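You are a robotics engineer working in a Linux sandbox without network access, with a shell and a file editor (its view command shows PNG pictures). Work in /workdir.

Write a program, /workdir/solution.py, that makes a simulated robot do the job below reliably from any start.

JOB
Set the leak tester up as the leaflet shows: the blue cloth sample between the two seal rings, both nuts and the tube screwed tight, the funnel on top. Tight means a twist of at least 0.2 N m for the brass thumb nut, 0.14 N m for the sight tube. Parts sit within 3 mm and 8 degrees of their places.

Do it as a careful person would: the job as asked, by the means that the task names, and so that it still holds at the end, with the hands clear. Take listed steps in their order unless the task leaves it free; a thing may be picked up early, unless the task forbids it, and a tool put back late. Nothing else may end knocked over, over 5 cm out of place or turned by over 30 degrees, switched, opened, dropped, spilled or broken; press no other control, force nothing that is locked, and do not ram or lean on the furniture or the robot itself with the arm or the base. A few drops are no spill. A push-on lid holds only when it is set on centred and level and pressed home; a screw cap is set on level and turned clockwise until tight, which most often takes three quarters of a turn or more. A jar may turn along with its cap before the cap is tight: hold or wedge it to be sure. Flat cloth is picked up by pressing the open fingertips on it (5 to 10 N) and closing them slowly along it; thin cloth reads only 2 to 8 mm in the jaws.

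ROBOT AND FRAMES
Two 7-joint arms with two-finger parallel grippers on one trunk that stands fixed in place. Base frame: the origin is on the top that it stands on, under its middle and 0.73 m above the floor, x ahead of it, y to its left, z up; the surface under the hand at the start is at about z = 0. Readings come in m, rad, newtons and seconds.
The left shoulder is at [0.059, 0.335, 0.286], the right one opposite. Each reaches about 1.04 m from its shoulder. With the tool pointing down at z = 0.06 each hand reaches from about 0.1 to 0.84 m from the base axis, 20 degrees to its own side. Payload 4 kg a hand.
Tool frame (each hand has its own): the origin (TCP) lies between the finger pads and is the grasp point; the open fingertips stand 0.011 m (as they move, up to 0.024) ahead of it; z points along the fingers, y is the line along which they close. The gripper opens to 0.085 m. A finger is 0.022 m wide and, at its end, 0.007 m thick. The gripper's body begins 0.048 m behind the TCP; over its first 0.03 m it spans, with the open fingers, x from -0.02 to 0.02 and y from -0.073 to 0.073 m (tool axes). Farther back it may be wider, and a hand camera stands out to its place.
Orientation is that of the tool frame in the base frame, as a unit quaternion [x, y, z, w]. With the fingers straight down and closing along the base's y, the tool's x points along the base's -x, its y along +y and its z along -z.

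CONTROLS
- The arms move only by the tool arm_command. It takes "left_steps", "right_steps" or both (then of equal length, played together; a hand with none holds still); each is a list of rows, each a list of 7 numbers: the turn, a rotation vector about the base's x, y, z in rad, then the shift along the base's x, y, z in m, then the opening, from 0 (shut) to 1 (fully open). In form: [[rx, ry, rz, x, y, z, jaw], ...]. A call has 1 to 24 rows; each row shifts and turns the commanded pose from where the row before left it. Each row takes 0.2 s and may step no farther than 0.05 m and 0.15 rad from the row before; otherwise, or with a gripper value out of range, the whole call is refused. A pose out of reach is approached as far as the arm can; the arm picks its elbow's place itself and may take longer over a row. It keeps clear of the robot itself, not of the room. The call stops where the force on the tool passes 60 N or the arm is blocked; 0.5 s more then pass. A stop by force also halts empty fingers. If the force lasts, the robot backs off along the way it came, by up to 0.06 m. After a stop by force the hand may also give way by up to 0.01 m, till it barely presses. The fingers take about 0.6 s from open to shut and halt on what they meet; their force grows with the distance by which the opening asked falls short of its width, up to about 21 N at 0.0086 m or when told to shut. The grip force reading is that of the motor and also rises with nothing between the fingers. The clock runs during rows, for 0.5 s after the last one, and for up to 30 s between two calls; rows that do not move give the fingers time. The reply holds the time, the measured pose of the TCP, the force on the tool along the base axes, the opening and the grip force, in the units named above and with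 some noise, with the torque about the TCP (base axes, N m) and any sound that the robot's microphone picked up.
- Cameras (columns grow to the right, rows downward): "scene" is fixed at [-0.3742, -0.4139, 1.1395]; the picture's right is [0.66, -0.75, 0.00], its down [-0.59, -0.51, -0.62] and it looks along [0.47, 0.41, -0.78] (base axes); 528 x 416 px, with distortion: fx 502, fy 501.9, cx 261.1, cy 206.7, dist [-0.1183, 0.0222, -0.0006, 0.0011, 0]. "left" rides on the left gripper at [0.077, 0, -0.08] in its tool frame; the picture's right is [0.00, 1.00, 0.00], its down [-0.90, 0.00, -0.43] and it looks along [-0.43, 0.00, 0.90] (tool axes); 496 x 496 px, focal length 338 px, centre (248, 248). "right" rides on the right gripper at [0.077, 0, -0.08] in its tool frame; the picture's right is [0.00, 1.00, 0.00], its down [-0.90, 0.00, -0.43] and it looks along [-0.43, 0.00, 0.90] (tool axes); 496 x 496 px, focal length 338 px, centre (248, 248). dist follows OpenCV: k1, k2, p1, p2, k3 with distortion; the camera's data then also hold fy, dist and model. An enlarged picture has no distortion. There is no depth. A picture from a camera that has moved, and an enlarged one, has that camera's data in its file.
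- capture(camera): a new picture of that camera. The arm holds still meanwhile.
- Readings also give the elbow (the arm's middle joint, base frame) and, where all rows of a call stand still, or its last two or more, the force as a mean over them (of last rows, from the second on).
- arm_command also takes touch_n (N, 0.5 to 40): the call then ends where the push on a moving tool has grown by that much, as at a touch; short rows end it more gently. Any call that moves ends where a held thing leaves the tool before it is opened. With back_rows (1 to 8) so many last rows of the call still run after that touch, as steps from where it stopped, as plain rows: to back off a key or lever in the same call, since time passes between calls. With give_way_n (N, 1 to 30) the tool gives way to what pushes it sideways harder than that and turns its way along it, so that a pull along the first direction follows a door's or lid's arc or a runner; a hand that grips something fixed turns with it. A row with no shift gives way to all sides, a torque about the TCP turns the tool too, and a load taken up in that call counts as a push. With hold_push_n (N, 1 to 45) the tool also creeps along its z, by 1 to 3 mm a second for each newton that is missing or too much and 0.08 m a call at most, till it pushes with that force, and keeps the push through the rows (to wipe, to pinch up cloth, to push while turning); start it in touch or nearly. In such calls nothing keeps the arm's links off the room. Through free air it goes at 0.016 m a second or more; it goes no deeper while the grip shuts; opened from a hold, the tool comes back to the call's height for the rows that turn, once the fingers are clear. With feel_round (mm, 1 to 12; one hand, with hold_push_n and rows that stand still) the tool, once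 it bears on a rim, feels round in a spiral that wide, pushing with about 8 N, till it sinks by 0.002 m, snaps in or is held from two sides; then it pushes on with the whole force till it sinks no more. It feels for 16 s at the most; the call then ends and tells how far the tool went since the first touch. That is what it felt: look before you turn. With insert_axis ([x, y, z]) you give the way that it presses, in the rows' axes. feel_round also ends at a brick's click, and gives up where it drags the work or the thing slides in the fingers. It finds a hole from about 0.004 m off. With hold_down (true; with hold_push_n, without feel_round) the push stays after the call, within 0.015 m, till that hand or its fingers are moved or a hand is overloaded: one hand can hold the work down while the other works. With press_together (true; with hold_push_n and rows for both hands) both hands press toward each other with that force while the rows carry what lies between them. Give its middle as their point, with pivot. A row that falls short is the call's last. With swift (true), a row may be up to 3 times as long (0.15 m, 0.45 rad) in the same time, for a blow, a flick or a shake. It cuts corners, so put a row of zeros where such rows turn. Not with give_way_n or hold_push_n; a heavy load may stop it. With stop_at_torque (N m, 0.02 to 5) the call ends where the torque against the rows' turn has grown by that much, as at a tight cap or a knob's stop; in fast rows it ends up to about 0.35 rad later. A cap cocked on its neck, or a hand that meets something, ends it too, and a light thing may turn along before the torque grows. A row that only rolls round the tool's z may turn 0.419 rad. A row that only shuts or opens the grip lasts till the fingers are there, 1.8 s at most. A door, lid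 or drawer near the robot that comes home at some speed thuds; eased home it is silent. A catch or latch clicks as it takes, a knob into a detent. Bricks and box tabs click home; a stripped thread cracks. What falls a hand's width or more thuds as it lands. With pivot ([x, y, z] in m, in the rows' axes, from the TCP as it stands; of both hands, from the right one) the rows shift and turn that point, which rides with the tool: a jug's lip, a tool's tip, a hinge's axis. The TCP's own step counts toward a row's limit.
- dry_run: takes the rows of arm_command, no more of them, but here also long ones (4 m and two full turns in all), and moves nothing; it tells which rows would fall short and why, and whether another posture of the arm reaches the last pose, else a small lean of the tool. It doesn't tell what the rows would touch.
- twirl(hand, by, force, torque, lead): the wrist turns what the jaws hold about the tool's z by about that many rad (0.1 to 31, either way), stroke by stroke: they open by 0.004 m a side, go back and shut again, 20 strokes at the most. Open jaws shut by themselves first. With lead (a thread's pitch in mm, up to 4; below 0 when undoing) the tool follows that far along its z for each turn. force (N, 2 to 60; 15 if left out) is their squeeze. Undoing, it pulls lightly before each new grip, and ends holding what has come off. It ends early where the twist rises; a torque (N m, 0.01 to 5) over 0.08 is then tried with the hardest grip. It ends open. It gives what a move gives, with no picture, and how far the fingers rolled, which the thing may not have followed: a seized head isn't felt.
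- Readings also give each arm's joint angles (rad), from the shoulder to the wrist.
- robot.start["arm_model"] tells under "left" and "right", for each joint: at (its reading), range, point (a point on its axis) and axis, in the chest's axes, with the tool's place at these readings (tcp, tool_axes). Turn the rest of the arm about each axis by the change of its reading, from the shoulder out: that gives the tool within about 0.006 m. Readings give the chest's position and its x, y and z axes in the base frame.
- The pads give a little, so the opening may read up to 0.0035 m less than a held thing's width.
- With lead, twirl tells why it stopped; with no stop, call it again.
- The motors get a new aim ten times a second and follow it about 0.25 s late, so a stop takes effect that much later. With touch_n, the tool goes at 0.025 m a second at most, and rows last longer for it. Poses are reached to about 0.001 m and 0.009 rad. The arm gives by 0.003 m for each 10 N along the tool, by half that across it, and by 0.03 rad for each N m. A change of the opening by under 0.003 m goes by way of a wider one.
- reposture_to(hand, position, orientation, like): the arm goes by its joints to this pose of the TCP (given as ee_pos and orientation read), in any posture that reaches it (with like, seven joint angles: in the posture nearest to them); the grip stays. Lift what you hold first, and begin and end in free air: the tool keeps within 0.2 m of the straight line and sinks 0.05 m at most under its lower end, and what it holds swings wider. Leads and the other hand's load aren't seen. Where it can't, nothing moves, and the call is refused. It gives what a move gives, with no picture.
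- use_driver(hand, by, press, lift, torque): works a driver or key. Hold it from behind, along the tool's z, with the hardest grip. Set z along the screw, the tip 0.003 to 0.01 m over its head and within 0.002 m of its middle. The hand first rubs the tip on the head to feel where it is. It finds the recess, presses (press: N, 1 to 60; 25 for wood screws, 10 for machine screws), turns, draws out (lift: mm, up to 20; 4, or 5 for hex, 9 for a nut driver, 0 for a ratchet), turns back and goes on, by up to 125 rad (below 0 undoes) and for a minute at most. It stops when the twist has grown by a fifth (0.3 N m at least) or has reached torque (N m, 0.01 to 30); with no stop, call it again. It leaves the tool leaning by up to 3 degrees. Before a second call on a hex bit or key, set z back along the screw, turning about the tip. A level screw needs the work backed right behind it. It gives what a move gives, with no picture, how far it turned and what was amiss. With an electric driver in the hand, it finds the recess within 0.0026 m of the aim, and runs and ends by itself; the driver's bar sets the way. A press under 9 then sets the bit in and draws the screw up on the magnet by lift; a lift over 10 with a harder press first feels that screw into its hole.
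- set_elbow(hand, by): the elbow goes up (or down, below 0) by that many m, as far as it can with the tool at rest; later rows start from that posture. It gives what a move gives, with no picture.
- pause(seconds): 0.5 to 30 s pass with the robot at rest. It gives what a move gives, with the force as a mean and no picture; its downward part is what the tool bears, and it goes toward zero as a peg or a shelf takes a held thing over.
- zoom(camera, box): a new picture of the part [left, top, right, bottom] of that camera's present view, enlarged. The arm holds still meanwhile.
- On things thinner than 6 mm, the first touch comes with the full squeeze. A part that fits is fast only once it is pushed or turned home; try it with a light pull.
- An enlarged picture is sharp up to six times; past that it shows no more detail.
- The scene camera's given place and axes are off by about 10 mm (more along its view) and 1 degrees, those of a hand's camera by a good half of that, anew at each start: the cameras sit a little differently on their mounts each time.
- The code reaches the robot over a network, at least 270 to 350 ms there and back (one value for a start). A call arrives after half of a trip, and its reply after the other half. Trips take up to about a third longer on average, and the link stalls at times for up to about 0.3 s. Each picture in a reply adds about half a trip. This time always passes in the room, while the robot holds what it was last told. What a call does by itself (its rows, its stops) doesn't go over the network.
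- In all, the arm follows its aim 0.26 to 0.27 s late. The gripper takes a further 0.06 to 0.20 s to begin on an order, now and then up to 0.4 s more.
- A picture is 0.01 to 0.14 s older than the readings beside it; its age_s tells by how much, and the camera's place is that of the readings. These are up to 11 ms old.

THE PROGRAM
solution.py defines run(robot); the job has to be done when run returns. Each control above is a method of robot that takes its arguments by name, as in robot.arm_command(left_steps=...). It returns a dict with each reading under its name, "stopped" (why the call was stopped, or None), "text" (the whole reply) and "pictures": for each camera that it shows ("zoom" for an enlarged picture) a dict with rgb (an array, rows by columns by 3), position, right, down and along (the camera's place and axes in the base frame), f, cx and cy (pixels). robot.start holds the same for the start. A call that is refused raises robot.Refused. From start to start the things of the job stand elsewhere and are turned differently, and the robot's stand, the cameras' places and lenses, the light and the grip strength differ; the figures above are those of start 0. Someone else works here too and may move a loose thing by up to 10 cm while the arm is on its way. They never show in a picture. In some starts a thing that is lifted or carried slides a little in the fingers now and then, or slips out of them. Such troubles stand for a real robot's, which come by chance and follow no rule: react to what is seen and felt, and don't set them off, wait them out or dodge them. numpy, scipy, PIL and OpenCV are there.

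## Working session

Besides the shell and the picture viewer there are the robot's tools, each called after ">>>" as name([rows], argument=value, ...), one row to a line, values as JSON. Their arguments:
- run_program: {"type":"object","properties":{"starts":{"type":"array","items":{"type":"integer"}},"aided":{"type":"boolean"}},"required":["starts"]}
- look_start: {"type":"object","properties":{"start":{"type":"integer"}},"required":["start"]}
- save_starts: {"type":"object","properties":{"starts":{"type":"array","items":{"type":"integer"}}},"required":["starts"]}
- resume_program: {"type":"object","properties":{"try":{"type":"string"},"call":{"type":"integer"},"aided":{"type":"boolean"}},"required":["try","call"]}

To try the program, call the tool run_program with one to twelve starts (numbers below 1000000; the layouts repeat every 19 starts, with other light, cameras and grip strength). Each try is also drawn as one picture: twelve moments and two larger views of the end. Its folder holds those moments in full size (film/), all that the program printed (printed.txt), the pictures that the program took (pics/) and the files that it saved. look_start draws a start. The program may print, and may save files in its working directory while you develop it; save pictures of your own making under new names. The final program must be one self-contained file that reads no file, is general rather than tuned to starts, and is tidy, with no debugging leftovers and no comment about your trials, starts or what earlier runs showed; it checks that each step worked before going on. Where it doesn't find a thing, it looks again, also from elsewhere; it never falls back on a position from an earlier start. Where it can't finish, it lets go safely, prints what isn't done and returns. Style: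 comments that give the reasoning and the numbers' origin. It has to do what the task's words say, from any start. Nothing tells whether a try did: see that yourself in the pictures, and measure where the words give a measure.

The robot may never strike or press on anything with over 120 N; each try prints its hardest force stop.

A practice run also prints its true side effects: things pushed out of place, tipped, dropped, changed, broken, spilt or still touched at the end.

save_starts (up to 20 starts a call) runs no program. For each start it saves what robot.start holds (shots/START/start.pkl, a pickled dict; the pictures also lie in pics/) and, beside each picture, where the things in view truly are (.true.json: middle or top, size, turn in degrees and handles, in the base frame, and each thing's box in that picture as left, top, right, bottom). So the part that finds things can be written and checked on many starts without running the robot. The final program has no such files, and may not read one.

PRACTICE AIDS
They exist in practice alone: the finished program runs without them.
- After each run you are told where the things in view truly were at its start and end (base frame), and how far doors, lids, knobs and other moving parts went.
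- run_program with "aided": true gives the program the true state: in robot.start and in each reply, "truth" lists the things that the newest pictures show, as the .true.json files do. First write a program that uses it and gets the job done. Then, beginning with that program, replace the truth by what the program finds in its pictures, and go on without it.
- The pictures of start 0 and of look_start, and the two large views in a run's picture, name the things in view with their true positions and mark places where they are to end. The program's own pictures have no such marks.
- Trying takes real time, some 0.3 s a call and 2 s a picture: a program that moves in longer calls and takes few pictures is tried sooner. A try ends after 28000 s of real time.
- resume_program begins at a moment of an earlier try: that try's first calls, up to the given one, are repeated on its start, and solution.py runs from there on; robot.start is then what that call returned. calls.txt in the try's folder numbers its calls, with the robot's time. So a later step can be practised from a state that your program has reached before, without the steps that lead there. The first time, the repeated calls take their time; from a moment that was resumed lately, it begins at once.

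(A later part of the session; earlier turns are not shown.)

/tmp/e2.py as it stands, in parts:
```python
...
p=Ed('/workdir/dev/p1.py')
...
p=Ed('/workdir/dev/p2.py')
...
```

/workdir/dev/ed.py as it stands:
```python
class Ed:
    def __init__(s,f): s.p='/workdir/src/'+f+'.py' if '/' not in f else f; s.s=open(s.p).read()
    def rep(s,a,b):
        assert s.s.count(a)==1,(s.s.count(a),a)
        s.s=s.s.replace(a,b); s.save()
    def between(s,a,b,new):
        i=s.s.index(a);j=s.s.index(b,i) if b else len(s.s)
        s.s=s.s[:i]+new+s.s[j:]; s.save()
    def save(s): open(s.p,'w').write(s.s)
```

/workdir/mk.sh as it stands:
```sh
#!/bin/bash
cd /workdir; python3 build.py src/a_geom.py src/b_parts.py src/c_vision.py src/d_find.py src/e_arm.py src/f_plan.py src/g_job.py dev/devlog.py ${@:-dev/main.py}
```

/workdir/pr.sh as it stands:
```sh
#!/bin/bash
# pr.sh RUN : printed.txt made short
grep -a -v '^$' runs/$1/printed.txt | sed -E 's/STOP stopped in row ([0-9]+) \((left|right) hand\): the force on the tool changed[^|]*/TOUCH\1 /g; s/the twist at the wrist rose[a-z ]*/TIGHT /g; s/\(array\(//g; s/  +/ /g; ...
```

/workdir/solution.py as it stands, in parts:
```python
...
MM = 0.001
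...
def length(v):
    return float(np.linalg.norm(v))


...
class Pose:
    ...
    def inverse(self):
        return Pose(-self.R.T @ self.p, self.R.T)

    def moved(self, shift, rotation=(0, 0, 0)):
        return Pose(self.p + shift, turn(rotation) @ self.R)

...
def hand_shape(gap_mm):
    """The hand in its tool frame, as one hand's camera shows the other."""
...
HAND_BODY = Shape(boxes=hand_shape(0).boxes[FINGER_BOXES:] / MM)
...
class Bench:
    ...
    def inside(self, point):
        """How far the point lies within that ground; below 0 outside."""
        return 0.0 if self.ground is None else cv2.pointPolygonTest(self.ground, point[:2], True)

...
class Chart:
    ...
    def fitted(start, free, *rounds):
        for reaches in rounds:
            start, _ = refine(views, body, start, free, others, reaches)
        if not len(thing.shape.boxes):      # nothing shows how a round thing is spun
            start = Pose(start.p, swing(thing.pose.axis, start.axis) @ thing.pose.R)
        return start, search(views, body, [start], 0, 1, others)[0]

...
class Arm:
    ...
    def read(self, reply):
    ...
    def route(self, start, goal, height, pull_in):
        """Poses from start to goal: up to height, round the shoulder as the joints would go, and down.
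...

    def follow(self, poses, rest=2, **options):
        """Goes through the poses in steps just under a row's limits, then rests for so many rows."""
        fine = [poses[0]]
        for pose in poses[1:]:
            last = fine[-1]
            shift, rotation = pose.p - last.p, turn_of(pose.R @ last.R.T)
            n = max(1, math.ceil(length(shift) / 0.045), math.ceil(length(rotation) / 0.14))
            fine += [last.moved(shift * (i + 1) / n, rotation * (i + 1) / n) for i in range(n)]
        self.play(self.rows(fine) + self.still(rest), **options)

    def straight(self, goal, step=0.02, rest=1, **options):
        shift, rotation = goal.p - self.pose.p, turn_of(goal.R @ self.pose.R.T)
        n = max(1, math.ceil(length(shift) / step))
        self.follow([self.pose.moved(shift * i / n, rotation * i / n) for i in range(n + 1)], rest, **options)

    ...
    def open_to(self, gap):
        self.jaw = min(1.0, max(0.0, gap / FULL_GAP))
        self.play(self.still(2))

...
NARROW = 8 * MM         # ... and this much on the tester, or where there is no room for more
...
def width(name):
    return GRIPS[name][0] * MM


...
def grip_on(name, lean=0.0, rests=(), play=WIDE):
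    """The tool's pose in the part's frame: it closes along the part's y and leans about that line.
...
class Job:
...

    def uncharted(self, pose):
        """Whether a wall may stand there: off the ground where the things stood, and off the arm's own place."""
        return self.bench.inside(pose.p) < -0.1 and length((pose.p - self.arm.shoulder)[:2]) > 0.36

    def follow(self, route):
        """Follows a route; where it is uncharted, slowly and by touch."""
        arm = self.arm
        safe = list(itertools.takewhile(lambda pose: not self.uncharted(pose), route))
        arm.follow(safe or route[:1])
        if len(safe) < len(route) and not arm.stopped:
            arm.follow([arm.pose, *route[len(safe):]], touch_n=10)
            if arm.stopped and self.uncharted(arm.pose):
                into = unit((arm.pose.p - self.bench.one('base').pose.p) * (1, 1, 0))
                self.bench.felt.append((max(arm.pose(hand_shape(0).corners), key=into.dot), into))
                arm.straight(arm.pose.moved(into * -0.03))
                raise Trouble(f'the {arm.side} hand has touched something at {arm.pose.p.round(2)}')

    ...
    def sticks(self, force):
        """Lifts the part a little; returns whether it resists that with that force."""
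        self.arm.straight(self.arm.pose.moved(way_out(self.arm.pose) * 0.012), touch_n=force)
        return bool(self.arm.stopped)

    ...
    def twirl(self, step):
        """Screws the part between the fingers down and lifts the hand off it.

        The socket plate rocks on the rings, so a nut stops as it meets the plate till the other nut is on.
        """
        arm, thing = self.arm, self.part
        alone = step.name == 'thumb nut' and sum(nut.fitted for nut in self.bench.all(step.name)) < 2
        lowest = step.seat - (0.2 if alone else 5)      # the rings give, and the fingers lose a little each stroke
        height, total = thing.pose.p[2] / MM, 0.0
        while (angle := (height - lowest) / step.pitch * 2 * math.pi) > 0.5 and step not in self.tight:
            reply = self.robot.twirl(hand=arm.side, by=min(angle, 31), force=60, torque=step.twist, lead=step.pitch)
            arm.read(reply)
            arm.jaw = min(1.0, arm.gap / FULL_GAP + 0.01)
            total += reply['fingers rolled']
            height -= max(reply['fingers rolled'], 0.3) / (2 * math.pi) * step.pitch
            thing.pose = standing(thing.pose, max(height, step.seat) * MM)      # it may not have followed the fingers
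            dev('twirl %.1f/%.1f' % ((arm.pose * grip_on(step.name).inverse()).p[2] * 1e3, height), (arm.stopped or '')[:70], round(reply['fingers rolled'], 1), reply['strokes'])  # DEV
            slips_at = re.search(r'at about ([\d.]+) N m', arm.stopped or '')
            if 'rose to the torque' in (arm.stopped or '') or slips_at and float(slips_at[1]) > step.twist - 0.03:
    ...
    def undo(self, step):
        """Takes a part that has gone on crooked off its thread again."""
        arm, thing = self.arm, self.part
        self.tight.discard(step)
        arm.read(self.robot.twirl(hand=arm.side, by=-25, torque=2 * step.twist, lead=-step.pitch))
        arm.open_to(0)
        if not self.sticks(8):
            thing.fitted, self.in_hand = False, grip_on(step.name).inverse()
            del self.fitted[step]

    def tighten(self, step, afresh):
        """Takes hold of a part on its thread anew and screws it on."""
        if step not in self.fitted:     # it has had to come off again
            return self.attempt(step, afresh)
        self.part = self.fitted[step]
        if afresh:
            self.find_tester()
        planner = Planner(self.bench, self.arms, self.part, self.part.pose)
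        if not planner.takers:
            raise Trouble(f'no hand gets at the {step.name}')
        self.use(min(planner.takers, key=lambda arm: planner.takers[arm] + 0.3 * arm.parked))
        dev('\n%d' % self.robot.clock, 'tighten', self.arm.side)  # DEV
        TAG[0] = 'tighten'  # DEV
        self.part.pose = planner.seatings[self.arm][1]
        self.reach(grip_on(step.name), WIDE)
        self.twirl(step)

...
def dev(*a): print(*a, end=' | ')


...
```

```bash
cd /workdir; for r in runs/014_* runs/016_* runs/018_*; do echo "== $r"; ./pr.sh ${r#runs/} | grep -a twirl | sed -E 's/^([0-9]+ [a-z]+ [a-z]+).*(press [0-9.]+ )\[[^|]*\| (twirl.*)/\1 \2 \3/; s/seated.*//; s/twirl //g' | cut -c1-220; done
```

```text
== runs/014_start40
== runs/014_start41
1021 thumb nut press 93.5  91.6/90.9 16.8 6 | 89.4/88.5 15.5 6 | 89.5/87.8 4.2 3 | 
1265 thumb nut press 93.4  92.1/90.9 17.1 6 | 90.6/88.4 15.7 6 | 90.0/87.3 TIGHT 6.5 5 | 
1550 tighten left | found [-0.6 1.2 0.] z 87.8 [-0. -0. 1.] 0.43 | 89.1/87.0 TIGHT 5.0 7 | 
1645 tighten left | found [-0.8 0.2 0.] z 87.3 [-0. 0. 1.] 0.47 | 86.7/87.3 TIGHT 0.2 2 | 
1707 sight tube press 93.7  88.6/88.5 15.9 6 | 87.9/87.7 TIGHT 2.6 3 | 
== runs/014_start43
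933 thumb nut press 93.4  91.1/90.9 16.8 6 | 89.3/88.4 15.7 6 | 88.8/87.8 4.0 3 | 
1185 thumb nut press 93.9  91.6/91.1 15.9 6 | 89.3/89.0 13.1 5 | 88.2/87.4 TIGHT 10.0 6 | 
1464 tighten right | found [1. 0.8 0.] z 87.8 [-0. 0. 1.] 0.48 | 87.9/87.5 TIGHT 1.7 3 | 
1521 tighten right | found [-0.3 -0.8 0.] z 87.4 [0. 0. 1.] 0.45 | 86.5/87.3 TIGHT 0.5 2 | 
1624 sight tube press 93.8  90.6/88.5 15.9 6 | 89.9/87.8 TIGHT 2.5 3 | 
== runs/014_start44
== runs/014_start46
1058 thumb nut press 93.5  91.3/90.8 17.5 6 | 89.6/88.8 12.6 5 | 89.2/87.8 6.4 4 | 
1322 thumb nut press 93.5  92.7/90.9 16.9 6 | 90.0/88.4 15.7 6 | 89.0/87.5 TIGHT 5.8 4 | 
1561 tighten left | found [-0.3 0.4 0.] z 87.8 [-0. 0. 1.] 0.46 | 88.6/87.3 TIGHT 3.1 3 | 
1632 tighten left | found [-0.2 0. 0.] z 87.5 [-0. 0. 1.] 0.44 | 87.7/87.4 TIGHT 0.0 2 | 
1679 sight tube press 92.6  87.9/88.3 16.8 6 | 87.4/87.7 TIGHT 1.7 3 | 
== runs/014_start48
1062 thumb nut press 93.9  91.4/91.0 16.2 6 | 90.7/88.5 15.7 6 | 90.8/87.8 4.5 3 | 
1323 thumb nut press 93.8  90.9/90.8 17.5 6 | 88.7/88.3 15.7 6 | 88.1/87.5 TIGHT 5.2 4 | 
1599 tighten left | found [-1. 0.5 0.] z 87.8 [-0. 0. 1.] 0.37 | 88.2/87.2 TIGHT 3.8 5 | 
1671 tighten left | found [-0.6 -0.4 0.] z 87.5 [-0. 0. 1.] 0.46 | 87.7/87.3 TIGHT 1.0 4 | 
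1821 sight tube press 93.7  90.1/88.6 15.7 6 | 90.0/87.6 TIGHT 3.0 4 | 
== runs/014_start49
== runs/014_start50
== runs/014_start52
1120 thumb nut press 93.6  91.5/91.0 16.2 6 | 90.5/89.0 12.6 5 | 90.0/87.8 7.6 4 | 
1376 thumb nut press 93.2  92.2/91.0 16.1 6 | 91.0/88.5 15.7 6 | 90.2/87.4 TIGHT 7.1 6 | 
1646 tighten left | found [0.7 0.4 0.] z 87.8 [0. -0. 1.] 0.41 | 87.8/87.4 TIGHT 2.3 3 | 
1694 tighten left | found [-0.6 0.1 0.] z 87.4 [-0. -0. 1.] 0.43 | 87.6/87.4 TIGHT 0.4 2 | 
1752 sight tube press 93.5  88.8/88.3 16.6 6 | 88.9/87.7 TIGHT 2.0 3 | 
== runs/014_start53
== runs/014_start58
== runs/014_start61
995 thumb nut press 93.6  92.0/91.0 16.4 6 | 90.2/88.5 15.7 6 | 89.5/87.8 4.3 3 | 
1233 thumb nut press 93.4  91.8/91.0 16.2 6 | 90.2/89.0 12.7 5 | 88.1/87.4 TIGHT 9.7 6 | 
1494 tighten left | found [-1.2 1.1 0.] z 87.8 [-0. -0. 1.] 0.43 | 87.0/87.4 TIGHT 2.7 3 | 
1561 tighten left | found [-0.3 -0.3 0.] z 87.4 [-0. 0. 1.] 0.47 | 87.9/87.4 TIGHT 0.0 2 | 
1616 sight tube press 93.9  89.5/88.3 16.6 6 | 89.4/87.7 TIGHT 2.1 3 | 
== runs/016_start0
1336 thumb nut press 93.5  92.4/91.0 16.2 6 | 90.4/88.5 15.7 6 | 90.2/87.8 4.5 3 | 
1686 thumb nut press 93.5  91.6/91.1 15.9 6 | 89.0/88.6 15.5 6 | 86.9/87.4 TIGHT 7.8 5 | 
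1925 tighten right | found [-0.5 0.5 0.] z 87.8 [0. -0. 1.] 0.47 | 88.5/86.0 11.1 10 | 88.9/83.7 14.5 7 | 89.1/83.0 4.6 4 | thumb nut: the thumb nut turns without getting tight
2181 tighten right | found [2.3 0.3 4.9] z 87.9 [-0.06 -0.03 1.] 0.45 | 89.0/85.9 12.9 5 | 90.6/84.7 TIGHT 7.3 5 | 
2321 tighten right | found [0.4 -0.3 0.] z 87.4 [0. 0. 1.] 0.46 | 87.9/84.9 15.5 6 | 87.9/83.6 TIGHT 8.2 6 | 
2485 tighten right | found [0.1 -0.1 2.7] z 87.4 [0.02 -0.05 1.] 0.42 | 89.7/84.9 16.2 6 | 90.4/83.0 11.7 5 | thumb nut: the thumb nut turns without getting tight
2653 tighten right | found [0.1 -1. 4.4] z 87.4 [0. 0.05 1.] 0.4 | 88.5/87.0 TIGHT 2.7 4 | 
2721 tighten right | found [1. -0.6 4.3] z 87.9 [0.02 -0.05 1.] 0.43 | 89.4/85.4 15.7 6 | 90.0/84.6 TIGHT 5.1 4 | 
2862 tighten right | found [0.3 0.5 0.] z 87.0 [-0. -0. 1.] 0.44 | 87.0/84.9 13.1 7 | 86.9/84.2 TIGHT 4.5 5 | 
3006 tighten right | found [1. -0.8 3.3] z 87.8 [-0.06 -0.04 1.] 0.39 | 89.4/86.5 TIGHT 8.3 5 | 
hold [-1.5 -0.2 0.1] 0.57 | tester [0.3 0.] 0.000 0.57 | press 96.2 [-0.3 -0.3 3.1] | press 91.5 [-2. 0.1 3.6] | 86.6/88.8 15.0 6 | 85.3/87.8 TIGHT 3.4 4 | 
== runs/016_start1
1159 thumb nut press 95.0  94.0/90.9 16.8 6 | 90.7/88.4 15.7 6 | 90.2/87.8 4.0 3 | 
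1495 thumb nut press 93.7  92.2/91.0 16.2 6 | 91.7/88.5 15.7 6 | 90.7/87.4 TIGHT 6.8 6 | 
1771 tighten right | found [-0.7 0.7 0.] z 87.8 [0. 0. 1.] 0.53 | 88.0/87.1 TIGHT 4.2 4 | 
1819 tighten right | found [0.3 0.3 0.3] z 87.8 [-0.02 -0.06 1.] 0.45 | 88.0/87.2 TIGHT 3.7 4 | 
1866 tighten right | found [0.7 -0.3 0.] z 87.1 [0. -0. 1.] 0.53 | 87.1/87.1 TIGHT 0.0 2 | 
== runs/016_start12
1318 thumb nut press 94.0  91.6/90.9 16.9 6 | 89.9/88.4 15.7 6 | 88.6/85.9 15.7 6 | 89.6/83.4 15.7 6 | 90.8/83.0 2.5 3 | thumb nut: the thumb nut turns without getting tight
1727 tighten right | found [-0.1 -0.1 4.] z 97.6 [0.07 0.07 0.99] 0.44 | 100.5/95.1 15.7 6 | 103.7/92.6 15.7 6 | 107.8/91.1 the grip shut on nothing 9.4 4 | thumb nut: turning the thumb nut: the grip shut on nothing
== runs/016_start14
2002 thumb nut press 93.9  91.5/91.0 16.2 6 | 89.1/88.5 15.7 6 | 88.4/87.8 4.5 3 | 
2369 thumb nut press 93.6  92.0/91.0 16.2 6 | 90.9/88.5 15.7 6 | 90.9/87.3 TIGHT 7.4 5 | 
2613 tighten left | found [-0.9 0.6 0.] z 87.8 [-0. 0. 1.] 0.39 | 87.6/86.7 TIGHT 7.0 5 | 
2685 tighten left | found [-0.5 -0.6 0.9] z 88.3 [0.04 0.01 1.] 0.39 | 89.2/87.7 TIGHT 3.5 4 | 
2737 tighten left | found [-0.8 -0.1 0.] z 86.7 [-0. 0. 1.] 0.39 | 87.5/86.3 TIGHT 2.3 7 | 
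2805 tighten left | found [0.4 -0. 0.] z 87.7 [-0. -0. 1.] 0.42 | 89.0/87.2 TIGHT 3.5 4 | 
2863 tighten left | found [-0.4 -0. 1.9] z 88.2 [-0.03 0.04 1.] 0.38 | 87.3/88.2 TIGHT 0.0 2 | 
2903 sight tube press 93.6  89.4/88.6 15.7 6 | 88.1/87.8 TIGHT 2.5 3 | 
== runs/016_start18
1276 thumb nut press 93.8  90.6/90.8 17.5 6 | 88.7/88.3 15.7 6 | 88.1/87.8 3.3 3 | 
1521 thumb nut press 93.4  90.7/91.0 16.1 6 | 88.4/88.5 15.7 6 | 88.2/87.4 TIGHT 7.2 6 | 
1781 tighten right | found [-0.2 0. 0.] z 87.8 [-0. -0. 1.] 0.4 | 88.3/87.5 TIGHT 1.7 3 | 
1833 tighten right | found [-0.6 -0.5 0.] z 87.4 [0. -0. 1.] 0.42 | 87.4/87.2 TIGHT 1.3 4 | 
1878 sight tube press 93.7  89.5/88.2 17.1 6 | 89.8/87.6 TIGHT 1.6 3 | 
== runs/016_start3
== runs/018_start1
1196 thumb nut press 93.3  91.0/91.0 16.1 6 | 90.2/89.0 12.6 5 | 89.9/87.8 7.8 4 | 
1792 thumb nut press 94.4  92.6/91.1 15.5 6 | 91.4/89.1 12.6 5 | 90.4/87.4 TIGHT 10.7 6 | 
2050 tighten right | found [-1.5 1.7 1.2] z 89.2 [0.04 -0.04 1.] 0.5 | 89.0/88.7 TIGHT 3.0 3 | 
2100 tighten right | found [0.4 0.8 0.6] z 88.6 [-0.03 -0.06 1.] 0.45 | 88.4/88.6 TIGHT 0.2 2 | 
2359 sight tube press 93.6  89.1/88.7 15.4 6 | 88.2/87.8 TIGHT 3.0 3 | 
== runs/018_start12
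1511 thumb nut press 93.2  91.9/91.1 15.5 6 | 90.9/89.1 12.6 5 | 89.9/87.8 8.3 4 | 
1742 thumb nut press 93.6  95.7/90.9 16.9 6 | 94.1/88.9 12.6 5 | 94.0/87.1 11.5 6 | 94.1/87.0 TIGHT 0.0 2 | 
2044 tighten right | found [0.4 0.2 0.] z 88.0 [0. 0. 1.] 0.49 | 87.4/87.5 TIGHT 3.2 4 | 
2133 tighten right | found [-0.3 0.4 0.] z 88.0 [-0. 0. 1.] 0.48 | 88.4/88.0 TIGHT 0.0 2 | 
2235 sight tube press 95.0  90.4/88.6 15.7 6 | 89.5/87.8 TIGHT 2.5 3 | 
== runs/018_start3
1232 thumb nut press 93.9  91.3/91.0 16.6 6 | 89.5/89.0 12.6 5 | 88.1/87.8 7.3 4 | 
1635 thumb nut press 93.2  91.3/91.1 15.9 6 | 90.3/89.1 12.6 5 | 88.7/87.3 TIGHT 11.1 6 | 
1903 tighten right | found [-0.4 -0. 0.] z 88.0 [0. -0. 1.] 0.49 | 88.2/87.8 TIGHT 1.0 2 | 
1947 sight tube press 92.7  89.6/88.8 15.2 6 | 89.1/87.7 TIGHT 3.2 8 | 
== runs/018_start5
2866 thumb nut press 95.0  92.2/91.0 16.1 6 | 90.6/89.0 12.6 5 | 89.0/87.8 7.8 4 | 
3291 thumb nut press 94.5  94.5/91.1 15.9 6 | 93.6/89.1 12.6 5 | 92.5/87.3 TIGHT 11.0 6 | 
3555 tighten right | found [-0.3 1.8 0.] z 88.0 [0. 0. 1.] 0.48 | 87.7/87.7 TIGHT 2.2 3 | 
3603 tighten right | found [-0.5 0.4 0.] z 88.0 [0. 0. 1.] 0.48 | 88.3/88.0 TIGHT 0.0 2 | 
3692 sight tube press 93.9  91.1/88.8 15.2 6 | 90.0/87.7 TIGHT 3.4 4 | 
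```

```bash
cd /workdir; cat > /tmp/e5.py <<'EOF'
exec(open('dev/ed.py').read())
g=Ed('g_job')
g.rep("""            reply = self.robot.twirl(hand=arm.side, by=min(angle, 31), force=60,""","""            # Stroke by stroke the fingers creep up the part, so they are set back after every two turns.
            crept = (arm.pose * grip_on(step.name).inverse()).p[2] - thing.pose.p[2]
            if total and crept > MM:
                arm.straight(arm.pose.moved(Z * -crept), touch_n=5)
            reply = self.robot.twirl(hand=arm.side, by=min(angle, 13), force=60,""")
g.between("        arm.read(self.robot.twirl(hand=arm.side, by=-25","    def tighten(",'''        for _ in range(3):      # a call makes under three turns, and the thread has six
            arm.read(self.robot.twirl(hand=arm.side, by=-17, torque=2 * step.twist, lead=-step.pitch))
            arm.open_to(0)
            if not self.sticks(8):
                thing.fitted, self.in_hand = False, grip_on(step.name).inverse()
                del self.fitted[step]
                return
            arm.open_to(width(step.name) + NARROW)

''')
g.between("    def uncharted(","    def follow(",'''    def uncharted(self, pose):
        """Whether the hand may meet a wall there: it is off the ground where the things stood, and farther
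        from the shoulder than with the arm folded."""
        return any(length((corner - self.arm.shoulder)[:2]) > 0.385 and self.bench.inside(corner) < -0.12
                   for corner in pose(HAND_BODY.corners))

''')
g.rep("max(arm.pose(hand_shape(0).corners), key=into.dot)","max(arm.pose(HAND_BODY.corners), key=into.dot)")
g.rep("""            arm.follow([arm.pose, *route[len(safe):]], touch_n=10)
""","""            dev('WARY', len(route) - len(safe))  # DEV
            arm.follow([arm.pose, *route[len(safe):]], touch_n=10)
""")
EOF
python3 /tmp/e5.py; ./mk.sh; awk 'length>120' solution.py | grep -v DEV | head -3
```

```text
(no output)
```

```bash
cd /workdir; cp -r src old/src_020
```

```text
(no output)
```

>>> run_program(starts=[116,120,123,125,129,130,131])

```text
start 116: the program ran to its end; ended at 2007 s after 667 calls; force stops 0; side effects: none; picture: runs/020_start116/film.png
truly, at the start (base frame, m): tester base middle [0.258, 0.151, 0.049], turned 46.0 degrees; drip cup middle [0.426, 0.483, 0.013], turned 86.0 degrees; spacer post middle [0.148, 0.306, 0.02], turned -164.0 degrees; spacer post middle [0.41, 0.125, 0.02], turned -141.0 degrees; pinned plate middle [0.324, 0.361, 0.011], turned 90.0 degrees; seal ring middle [0.16, -0.059, 0.019], turned -60.0 degrees; seal ring middle [0.23, -0.18, 0.019], turned -60.0 degrees; sample hoop middle [0.195, -0.12, 0.019], turned -60.0 degrees; socket plate middle [0.553, 0.551, 0.011], turned -142.0 degrees; funnel middle [0.282, -0.122, 0.034], turned -60.0 degrees; brass thumb nut middle [0.42, 0.242, 0.007], turned -9.0 degrees; brass thumb nut middle [0.428, 0.384, 0.007], turned -46.0 degrees; sight tube middle [0.215, -0.029, 0.078], turned 139.0 degrees;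 tester leaflet middle [0.569, 0.18, 0.133], turned -90.0 degrees; parts board middle [0.227, -0.101, 0.014], turned -60.0 degrees
truly, at the end (base frame, m): tester base middle [0.258, 0.151, 0.049], turned 46.0 degrees; pinned plate middle [0.258, 0.152, 0.066], turned 46.0 degrees; sample hoop middle [0.258, 0.152, 0.071], turned -59.0 degrees; socket plate middle [0.258, 0.152, 0.089], turned -134.0 degrees; funnel middle [0.258, 0.152, 0.234], turned -44.0 degrees; brass thumb nut middle [0.216, 0.108, 0.095], turned -65.0 degrees; brass thumb nut middle [0.3, 0.194, 0.094], turned 152.0 degrees; sight tube middle [0.258, 0.152, 0.158], turned 123.0 degrees
                                                                                                                                                                                                                                                                                                                                                                                                                                                                                                                                                                                                                                                                                                                                                                                                                                                                                                                                                                                                                                                                                                                                                                                                                                                                                                                                                                                                                                                                                                                                                                                                                                                                                                                                                                                          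                                                                                                                                                                                                                                                                                                                                                                                                                                                                                           fitted 12 tight 3 410 right hand finds no way to [0.18 0.25 0.09]; 416 right hand finds no way to [0.1  0.08 0.09]; 420 right hand finds no way to [0.1  0.18 0.09]; 424 right hand finds no way to [0.12 0.05 0.09]; 574 fingers are empty; 931 fingers are empty; 1793 sight tube stops 3 mm above its place

start 120: the program ran to its end; ended at 2310 s after 726 calls; force stops 0; side effects: none; picture: runs/020_start120/film.png
truly, at the start (base frame, m): tester base middle [0.197, 0.167, 0.049], turned -73.0 degrees; drip cup middle [0.275, 0.348, 0.013], turned 48.0 degrees; spacer post middle [0.355, 0.089, 0.02], turned 26.0 degrees; spacer post middle [0.344, 0.231, 0.02], turned 23.0 degrees; pinned plate middle [0.221, 0.496, 0.011], turned -115.0 degrees; seal ring middle [0.202, -0.083, 0.019], turned -82.0 degrees; seal ring middle [0.222, -0.221, 0.019], turned -82.0 degrees; sample hoop middle [0.212, -0.152, 0.019], turned -82.0 degrees; socket plate middle [0.068, 0.541, 0.011], turned -85.0 degrees; funnel middle [0.295, -0.229, 0.03], turned -162.0 degrees; brass thumb nut middle [0.354, 0.291, 0.007], turned -89.0 degrees; brass thumb nut middle [0.37, 0.348, 0.007], turned -100.0 degrees; sight tube middle [0.321, 0.048, 0.015], turned -178.0 degrees; tester leaflet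 middle [0.519, 0.13, 0.133], turned -90.0 degrees; parts board middle [0.248, -0.147, 0.014], turned -82.0 degrees
truly, at the end (base frame, m): tester base middle [0.197, 0.167, 0.049], turned -73.0 degrees; pinned plate middle [0.197, 0.167, 0.066], turned -74.0 degrees; sample hoop middle [0.196, 0.167, 0.071], turned 13.0 degrees; socket plate middle [0.196, 0.166, 0.089], turned -73.0 degrees; funnel middle [0.196, 0.166, 0.234], turned -160.0 degrees; brass thumb nut middle [0.214, 0.109, 0.095], turned -133.0 degrees; brass thumb nut middle [0.18, 0.224, 0.095], turned -176.0 degrees; sight tube middle [0.196, 0.166, 0.158], turned 62.0 degrees
ster [-0.1  0.2] -0.002 0.75 | The leak tester is set up.

                                                                                                                                                                                                                                                                                                                                                                                                                                                                                                                                                                                                                                                                                                                                                                                                                                                                                                                                                                                                                                                                                                                                                                                                                                                                                                                                                                                                                                                                                                                                                                                                                                                                                                                                           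                                                                                                                                                                                                                                                                                                                                                                                                                                                                                                                                                                                                                                                                                                                                                     fitted 12 tight 3 1002 fingers are empty

start 123: the program ran to its end; ended at 1896 s after 604 calls; force stops 0; side effects: none; picture: runs/020_start123/film.png
truly, at the start (base frame, m): tester base middle [0.219, 0.086, 0.049], turned 160.0 degrees; drip cup middle [0.155, 0.262, 0.013], turned -8.0 degrees; spacer post middle [0.282, 0.2, 0.02], turned -23.0 degrees; spacer post middle [0.246, 0.262, 0.02], turned 128.0 degrees; pinned plate middle [0.276, 0.393, 0.011], turned -112.0 degrees; seal ring middle [0.298, -0.098, 0.019], turned -99.0 degrees; seal ring middle [0.277, -0.236, 0.019], turned -99.0 degrees; sample hoop middle [0.287, -0.167, 0.019], turned -99.0 degrees; socket plate middle [0.434, 0.409, 0.011], turned -72.0 degrees; funnel middle [0.354, -0.223, 0.034], turned -99.0 degrees; brass thumb nut middle [0.384, 0.183, 0.007], turned -39.0 degrees; brass thumb nut middle [0.339, 0.246, 0.007], turned -176.0 degrees; sight tube middle [0.326, 0.014, 0.015], turned 173.0 degrees; tester leaflet middle [0.526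, 0.005, 0.133], turned -90.0 degrees; parts board middle [0.324, -0.172, 0.014], turned -99.0 degrees
truly, at the end (base frame, m): tester base middle [0.219, 0.086, 0.049], turned 160.0 degrees; drip cup middle [0.219, 0.085, 0.028], turned 17.0 degrees; pinned plate middle [0.219, 0.086, 0.066], turned 160.0 degrees; sample hoop middle [0.22, 0.086, 0.071], turned -133.0 degrees; socket plate middle [0.218, 0.086, 0.089], turned -20.0 degrees; funnel middle [0.219, 0.087, 0.234], turned -43.0 degrees; brass thumb nut middle [0.162, 0.106, 0.094], turned 128.0 degrees; brass thumb nut middle [0.275, 0.065, 0.095], turned 131.0 degrees; sight tube middle [0.218, 0.086, 0.158], turned 92.0 degrees
.2 -0.7] 0.002 0.67 | WARY 19 | The leak tester is set up.

                                                                                                                                                                                                                                                                                                                                                                                                                                                                                                                                                                                                                                                                                                                                                                                                                                                                                                                                                                                                                                                                                                                                                                                                                                                                                                                                                                                                                                                                                                                                                                                                                                                                                            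                                                                                                                                                                                                                                                                                                                                                                                                                                                                                                                                                                                                                                                                                                                                                                                                    fitted 12 tight 3 772 fingers are empty

start 125: the program ran to its end; ended at 2122 s after 737 calls; force stops 1, the hardest at 60 N; side effects: none; picture: runs/020_start125/film.png
truly, at the start (base frame, m): tester base middle [0.233, 0.093, 0.049], turned -98.0 degrees; spacer post middle [0.107, -0.019, 0.02], turned 70.0 degrees; spacer post middle [0.021, 0.092, 0.02], turned 140.0 degrees; pinned plate middle [0.185, 0.342, 0.011], turned -117.0 degrees; seal ring middle [0.207, -0.092, 0.019], turned -93.0 degrees; seal ring middle [0.201, -0.232, 0.019], turned -93.0 degrees; sample hoop middle [0.204, -0.162, 0.019], turned -93.0 degrees; socket plate middle [0.455, 0.396, 0.011], turned 148.0 degrees; funnel middle [0.276, -0.211, 0.034], turned -93.0 degrees; brass thumb nut middle [0.29, 0.28, 0.007], turned -58.0 degrees; brass thumb nut middle [0.323, 0.334, 0.007], turned -90.0 degrees; sight tube middle [0.28, -0.121, 0.078], turned -93.0 degrees; tester leaflet middle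 [0.47, 0.065, 0.133], turned -91.0 degrees; parts board middle [0.241, -0.164, 0.014], turned -93.0 degrees
truly, at the end (base frame, m): tester base middle [0.233, 0.093, 0.049], turned -98.0 degrees; spacer post middle [0.224, 0.034, 0.035], turned 110.0 degrees; pinned plate middle [0.233, 0.094, 0.066], turned -98.0 degrees; sample hoop middle [0.233, 0.094, 0.071], turned -71.0 degrees; socket plate middle [0.232, 0.093, 0.089], turned 82.0 degrees; funnel middle [0.232, 0.092, 0.234], turned -69.0 degrees; brass thumb nut middle [0.225, 0.034, 0.095], turned -112.0 degrees; brass thumb nut middle [0.241, 0.153, 0.095], turned 172.0 degrees; sight tube middle [0.232, 0.093, 0.158], turned -63.0 degrees
 set up.

                                                                                                                                                                                                                                                                                                                                                                                                                                                                                                                                                                                                                                                                                                                                                                                                                                                                                                                                                                                                                                                                                                                                                                                                                                                                                                                                                                                                                                                                                                                                                                                                                                                                                                                                   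                                                                                                                                                                                                                                                                                                                                                                                                                                                                                                                                                                                                                                                                                                                                                             fitted 12 tight 3 580 fingers are empty; 1077 right hand finds no way to [0.29 0.28 0.08]

start 129: the program ran to its end; ended at 1808 s after 613 calls; force stops 0; side effects: none; picture: runs/020_start129/film.png
truly, at the start (base frame, m): tester base middle [0.268, 0.145, 0.049], turned 81.0 degrees; drip cup middle [0.39, 0.464, 0.013], turned -157.0 degrees; spacer post middle [0.143, 0.436, 0.02], turned -17.0 degrees; spacer post middle [0.397, 0.068, 0.02], turned 119.0 degrees; pinned plate middle [0.31, 0.411, 0.011], turned 90.0 degrees; seal ring middle [0.206, -0.05, 0.019], turned -74.0 degrees; seal ring middle [0.244, -0.185, 0.019], turned -74.0 degrees; sample hoop middle [0.225, -0.118, 0.019], turned -74.0 degrees; socket plate middle [0.468, 0.514, 0.011], turned 96.0 degrees; funnel middle [0.34, -0.2, 0.023], turned -14.0 degrees; brass thumb nut middle [0.382, 0.358, 0.007], turned -77.0 degrees; brass thumb nut middle [0.435, 0.395, 0.007], turned -90.0 degrees; sight tube middle [0.286, 0.002, 0.078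], turned -75.0 degrees; tester leaflet middle [0.565, 0.186, 0.133], turned -91.0 degrees; parts board middle [0.26, -0.108, 0.014], turned -74.0 degrees
truly, at the end (base frame, m): tester base middle [0.268, 0.145, 0.049], turned 81.0 degrees; spacer post middle [0.258, 0.085, 0.035], turned 126.0 degrees; pinned plate middle [0.268, 0.145, 0.066], turned 81.0 degrees; sample hoop middle [0.268, 0.145, 0.071], turned -8.0 degrees; socket plate middle [0.267, 0.145, 0.089], turned -99.0 degrees; funnel middle [0.266, 0.144, 0.234], turned 37.0 degrees; brass thumb nut middle [0.258, 0.086, 0.095], turned -176.0 degrees; brass thumb nut middle [0.277, 0.204, 0.094], turned 18.0 degrees; sight tube middle [0.267, 0.145, 0.158], turned -49.0 degrees
d [-0.6 -0.5] 0.97 | tester [ 0.3 -0.2] 0.001 0.81 | The leak tester is set up.

                                                                                                                                                                                                                                                                                                                                                                                                                                                                                                                                                                                                                                                                                                                                                                                                                                                                                                                                                                                                                                                                                                                                                                                                                                                                                                                                                                                                                                                                                                                                                                                                                  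                                                                                                                                                                                                                                                                                                                                                                                                                                                                                                                                                                                                                                                                                                                                                                                                                                                                              fitted 12 tight 3

start 130: the program ran to its end; ended at 2195 s after 698 calls; force stops 0; side effects: none; picture: runs/020_start130/film.png
truly, at the start (base frame, m): tester base middle [0.267, 0.135, 0.049], turned 156.0 degrees; drip cup middle [0.3, -0.075, 0.013], turned -129.0 degrees; spacer post middle [0.535, 0.317, 0.02], turned 33.0 degrees; spacer post middle [0.309, 0.252, 0.02], turned -177.0 degrees; pinned plate middle [0.297, 0.405, 0.011], turned 92.0 degrees; seal ring middle [0.344, -0.162, 0.019], turned -87.0 degrees; seal ring middle [0.351, -0.302, 0.019], turned -87.0 degrees; sample hoop middle [0.348, -0.232, 0.019], turned -87.0 degrees; socket plate middle [0.418, 0.366, 0.011], turned -91.0 degrees; funnel middle [0.424, -0.274, 0.034], turned -87.0 degrees; brass thumb nut middle [0.424, 0.22, 0.007], turned -86.0 degrees; brass thumb nut middle [0.479, 0.291, 0.007], turned 178.0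 degrees; sight tube middle [0.424, -0.132, 0.078], turned 148.0 degrees; tester leaflet middle [0.619, 0.03, 0.133], turned -90.0 degrees; parts board middle [0.384, -0.231, 0.014], turned -87.0 degrees
truly, at the end (base frame, m): tester base middle [0.267, 0.135, 0.049], turned 156.0 degrees; drip cup middle [0.267, 0.134, 0.028], turned -108.0 degrees; spacer post middle [0.322, 0.11, 0.035], turned -21.0 degrees; spacer post middle [0.212, 0.159, 0.035], turned -156.0 degrees; pinned plate middle [0.268, 0.134, 0.066], turned 157.0 degrees; seal ring middle [0.268, 0.136, 0.066], turned -80.0 degrees; sample hoop middle [0.268, 0.134, 0.071], turned 9.0 degrees; socket plate middle [0.267, 0.134, 0.089], turned 156.0 degrees; funnel middle [0.266, 0.135, 0.234], turned -96.0 degrees; brass thumb nut middle [0.322, 0.11, 0.095], turned -126.0 degrees; brass thumb nut middle [0.212, 0.159, 0.094], turned 56.0 degrees; sight tube middle [0.267, 0.134, 0.158], turned -20.0 degrees
                                                                                                                                                                                                                                                                                                                                                                                                                                                                                                                                                                                                                                                                                                                                                                                                                                                                                                                                                                                                                                                                                                                                                                                                                                                                                                                                                                                                                                                     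                                                                                                                                                                                                                                                                                                                                                                                                                                                                                                                                                                                                                                                                                                                                                                                                                                                                                                                                                                                                             fitted 12 tight 3 541 pinned plate stops 6 mm above its place; 1786 sight tube stops 4 mm above its place; 1984 fingers are empty

start 131: the program ran to its end; ended at 4325 s after 1104 calls; force stops 0; side effects: none; picture: runs/020_start131/film.png
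truly, at the start (base frame, m): tester base middle [0.244, 0.035, 0.049], turned 90.0 degrees; drip cup middle [0.49, 0.418, 0.013], turned -149.0 degrees; spacer post middle [0.344, -0.048, 0.02], turned 121.0 degrees; spacer post middle [0.205, 0.287, 0.02], turned -130.0 degrees; pinned plate middle [0.33, 0.465, 0.011], turned 114.0 degrees; seal ring middle [0.312, -0.213, 0.019], turned -111.0 degrees; seal ring middle [0.261, -0.343, 0.019], turned -111.0 degrees; sample hoop middle [0.287, -0.278, 0.019], turned -111.0 degrees; socket plate middle [0.36, 0.224, 0.011], turned -169.0 degrees; funnel middle [0.339, -0.347, 0.034], turned -111.0 degrees; brass thumb nut middle [0.385, 0.086, 0.007], turned 36.0 degrees; brass thumb nut middle [0.454, 0.343, 0.007], turned 20.0 degrees; sight tube middle [0.372, -0.263, 0.078], turned -111.0 degrees; tester leaflet middle [0.621, 0.047, 0.133], turned -90.0 degrees; parts board middle [0.321, -0.291, 0.014], turned -111.0 degrees
truly, at the end (base frame, m): tester base middle [0.242, 0.039, 0.049], turned 91.0 degrees; drip cup middle [0.241, 0.039, 0.028], turned 148.0 degrees; spacer post middle [0.244, -0.021, 0.035], turned 119.0 degrees; spacer post middle [0.241, 0.099, 0.035], turned -145.0 degrees; pinned plate middle [0.241, 0.04, 0.066], turned -89.0 degrees; seal ring middle [0.23, 0.037, 0.08], turned -129.0 degrees; socket plate middle [0.243, 0.038, 0.091], turned 91.0 degrees; funnel middle [0.339, -0.347, 0.034], turned -111.0 degrees; brass thumb nut middle [0.243, -0.021, 0.095], turned 86.0 degrees; brass thumb nut middle [0.375, 0.075, 0.007], turned -18.0 degrees; sight tube middle [0.372, -0.263, 0.078], turned -111.0 degrees; parts board middle [0.321, -0.291, 0.014], turned -111.0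 degrees
                                                                                                                                                                                                                                                                                                                                                                                                                                                                                                                                                                                                                                                                                                                                                                                                                                                                                                                                                                                                                                                                                                                                                                                                                                                                                                                                                                                                                                                                                                                                                                                                                                                                                                                                                                                                                                                                                           fitted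 9 tight 0 543 fingers are empty; 643 fingers are empty; 872 fingers are empty; 994 fingers are empty; 1260 socket plate does not sit as it should; 1694 thumb nut binds before it is down; 1865 fingers are empty; 1951 thumb nut binds before it is down; 2113 thumb nut binds before it is down; 2335 thumb nut binds before it is down; 2527 thumb nut binds before it is down; 2796 thumb nut binds before it is down; 2995 thumb nut binds before it is down; 3201 thumb nut binds before it is down; 3368 thumb nut binds before it is down; 3605 thumb nut binds before it is down; 3795 thumb nut binds before it is down; 3848 fingers are empty; 4292 thumb nut binds before it is down
```

```bash
cd /workdir; ./pr.sh 020_start131 | sed -n '2,24p' | cut -c1-800
```

```text
180 drip cup left cost 0.0 lean 0.0 | WARY 15 | found [0.3 -0.1 1.1] z 1.1 [-0.01 -0.01 1.] 0.78 | gap 41.0 [0.4 0.4 -0.6] [0.5 0.1 -0.4] | hold [0.1 -0.1 0.1] 0.65 | tester [0. -0.1] 0.004 0.9 | press 15.9 [-1.2 1.6 5.6] | seated [-0.2 0.3] 0.79 | 
277 spacer post left cost 0.1 lean 0.0 | found [-0.5 -0. 0.7] z 0.7 [-0. 0. 1.] 0.68 | gap 17.8 [-0.2 -0.4 0.2] [0.6 0.5 -0.9] | hold [-0.3 -0. 0.1] 0.62 | tester [-0.1 0.] -0.001 0.89 | press 15.6 [0.7 -0.2 3.] | seated [-0.3 0.] 0.93 | 
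329 spacer post right cost 0.4 lean 0.0 | WARY 37 | found [-0.3 -0.1 -0.6] z -0.6 [0. 0.01 1.] 0.69 | gap 18.0 [-0.4 0.1 0.1] [0.2 1. -0.7] | hold [0.1 0. 0.2] 0.73 | tester [-0.3 -0.3] -0.004 0.83 | press 14.5 [-0.3 -0.4 3.9] | seated [0.5 0.] 0.94 | 
434 pinned plate left cost 0.6 lean 0.0 | WARY 10 | found [-0.2 -0.1 1.3] z 1.3 [-0.01 -0.01 1.] 0.84 | gap 56.0 [-0.2 -0.2 0.1] [0.5 0.2 0.3] | tester [0.5 -0.3] 0.004 0.83 | hold [0.1 -0.1 -0.5] 0.73 | press 55.8 [-0.2 0.9 3.2] | seated [0.6 0.] 0.83 | 
517 seal ring left cost 0.3 lean 0.0 | found [-0.4 -0.1 0.] z 16.0 [0. -0. 1.] 0.88 | gap 43.3 [-0.3 0.1 0.4] [-0.2 0.6 0.] | STOP stopped in row 7 (left hand): the held thing left the tool; the commanded pose is now the measured o | seal ring: the fingers are empty
unwind [0. -0.1 0.9 1.9 0.1 1.3 0.9] [-1.1 -0. -0.1 1.9 -0. 1.3 1.] | examined [0.353 -0.123 0.003] [0.352 -0.123 0.003] [0. -0. 1.] 1.08 | 
602 seal ring right cost 0.3 lean 0.0 | found [-0.3 0.5 0.] z 0.0 [0. -0. 1.] 0.87 | gap 43.4 [0.1 0.3 0.1] [-0.6 -0.2 0.3] | STOP stopped in row 7 (right hand): the held thing left the tool; the commanded pose is now the measured | seal ring: the fingers are empty
examined [0.354 -0.094 0.003] [0.354 -0.093 0.003] [-0. 0. 1.] 1.03 | 
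685 seal ring right cost 0.3 lean 0.0 | found [-0.6 0. 0.] z 0.0 [-0. -0. 1.] 0.9 | gap 43.8 [0.9 -0.7 -0.4] [0. 0. 0.1] | hold [-1.2 0.2 0.3] 0.66 | tester [0.1 -0.1] -0.003 0.86 | press 64.4 [0. -1. 3.4] | seated [-0.1 0.6] 0.89 | 
748 sample hoop left cost 0.8 lean 0.0 | WARY 8 | found [-0.4 -0.3 0.] z 16.0 [0. -0. 1.] 0.94 | gap 44.2 [0.2 0.6 -0.2] [-0.2 0.7 0.4] | hold [-0.6 -0. 0.6] 0.79 | tester [-0.2 -0.] 0.002 0.75 | press 68.7 [0.7 -0.2 2.1] | seated [-0.1 -1.] 0.98 | 
818 seal ring left cost 0.7 lean 0.0 | found [-0.1 -0.4 1.2] z 17.2 [-0.02 0.01 1.] 0.79 | gap 43.9 [0.2 0. 0.1] [0.7 0.1 -0.3] | hold [-0.1 -0.1 -0.3] 0.7 | tester [-0.2 -0.] -0.001 0.81 | STOP stopped in row 5 (left hand): the held thing left the tool; the commanded pose is now the measured o | seal ring: the fingers are empty
examined [0.244 0.037 0.078] [0.244 0.037 0.079] [-0.01 -0.11 0.99] 0.91 | 
910 seal ring left cost 0.4 lean 0.0 | found [-0.3 -0. -0.1] z 76.2 [-0.06 -0.16 0.99] 0.69 | gap 44.0 [0.3 -0.2 0.3] [0. 0. 0.2] | hold [-0.8 -0.3 0.1] 0.49 | tester [0.3 -0.] 0.000 0.54 | press 75.0 [0.7 0.6 3.] | seated [0.5 0.1] 0.96 | 
964 socket plate left cost 0.1 lean 0.0 | found [-0.7 -0.2 0.] z 0.0 [0. -0. 1.] 0.74 | gap 56.1 [0.1 0.2 0.3] [-0.1 0.4 -1.1] | tester [-0.3 -0.3] 0.004 0.65 | STOP stopped in row 6 (left hand): the held thing left the tool; the commanded pose is now the measured o | socket plate: the fingers are empty
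examined [0.35 0.03 0.022] [0.35 0.03 0.011] [0.01 0.02 -1.] 0.88 | 
1040 socket plate left relay cost 14.9 lean -2.4 narrow | found [-0. -0.4 -0.] z 21.9 [0.02 0.02 -1.] 0.76 | gap 56.1 [0.4 0.4 0.1] [0.2 -0.6 0.4] | hold [0.4 -0.6 -0.1] 0.81 | press 76.3 [0.4 0.7 2.6] | 
1107 socket plate right relay cost 5.9 lean -0.8 | WARY 19 | found [0.6 0.6 0.] z 75.0 [1. -0.02 0.] 0.76 | gap 56.0 [-0.2 -0.1 0.1] [-0.1 0.3 -0.6] | hold [-0.3 0.1 -0.2] 0.75 | press -0.3 [0.9 -0.2 2.9] | 
1188 socket plate right cost 0.2 lean 0.0 | found [0. 0.4 0.] z 0.0 [-0. -0. 1.] 0.72 | gap 56.0 [-0.1 0.2 -0.4] [-0.3 0.2 -0.1] | tester [-0.5 0.8] -0.004 0.55 | hold [-0. 0.2 -0.2] 0.72 | press 81.6 [-1.4 -0.7 4.8] | STOP stopped in row 2 (right hand): it sank and bears again, or is held from two sides; the commanded pos | press 81.4 [-0.7 -0.3 3.7] | seated [1.7 0.7] 0.41 | socket plate: the socket plate does not sit as it should
1272 thumb nut right cost 1.0 lean 0.0 | found [-0.3 -0.2 0.] z 0.0 [0. -0. 1.] 0.44 | gap 26.3 [-0.1 0.1 -0.5] [0.5 0.4 1.1] | hold [0.1 0.1 -0.3] 0.46 | tester [-0.1 -0.1] -0.001 0.61 | press 93.8 [0.1 1.3 5.5] | twirl 91.5/91.5 13.0 6 | twirl 90.8/89.5 13.0 6 | twirl 88.6/87.8 10.4 5 | seated [1. 0.6] 0.8 | 
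1506 thumb nut left cost 0.3 lean 0.0 | WARY 8 | found [-0.1 0.3 0.6] z 0.6 [-0.05 -0.01 1.] 0.47 | gap 26.4 [-0.4 0. 0.2] [-0.3 0.1 0.3] | hold [-0.1 -0.1 0.] 0.43 | tester [-0.3 -2.1] 0.006 0.58 | press 97.9 [-0.4 1. 2.6] | press 98.0 [-0.4 0.7 4.] | STOP stopped in row 2 (left hand): it sank and bears again, or is held from two sides; the commanded pose | press 94.2 [0.3 0.6 5.5] | twirl 92.8/92.5 TIGHT 6.7 4 | thumb nut: the thumb nut binds before it is down
hold [1.2 -0.5 -0.1] 0.04 | slid [-1.2 -0. -6.7] -0.01 0.47 | tester [-0.4 -0.2] -0.008 0.5 | press 97.4 [-1.2 1. 3.4] | press 97.5 [-1.6 0.9 3.4] | STOP stopped in row 2 (left hand): it sank and bears again, or is held from two sides; the commanded pose | press 94.1 [0.1 -0.3 2.8] | twirl 99.3/92.3 TIGHT 7.9 5 | thumb nut: the fingers are empty
1869 tighten left | found [1. 3.1 2.5] z 94.8 [0.01 -0.02 1.] 0.37 | twirl 93.6/94.2 TIGHT 3.9 3 | thumb nut: the thumb nut binds before it is down
hold [0.6 -0.1 -0.4] 0.46 | tester [-0.4 0.5] 0.000 0.51 | press 98.7 [-0.6 0.4 6.5] | press 98.7 [-0.5 0.1 4.] | STOP stopped in row 2 (left hand): it sank and bears again, or is held from two sides; the commanded pose | press 95.0 [0.4 0.1 4.] | twirl 93.6/92.1 TIGHT 9.1 5 | thumb nut: the thumb nut binds before it is down
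```

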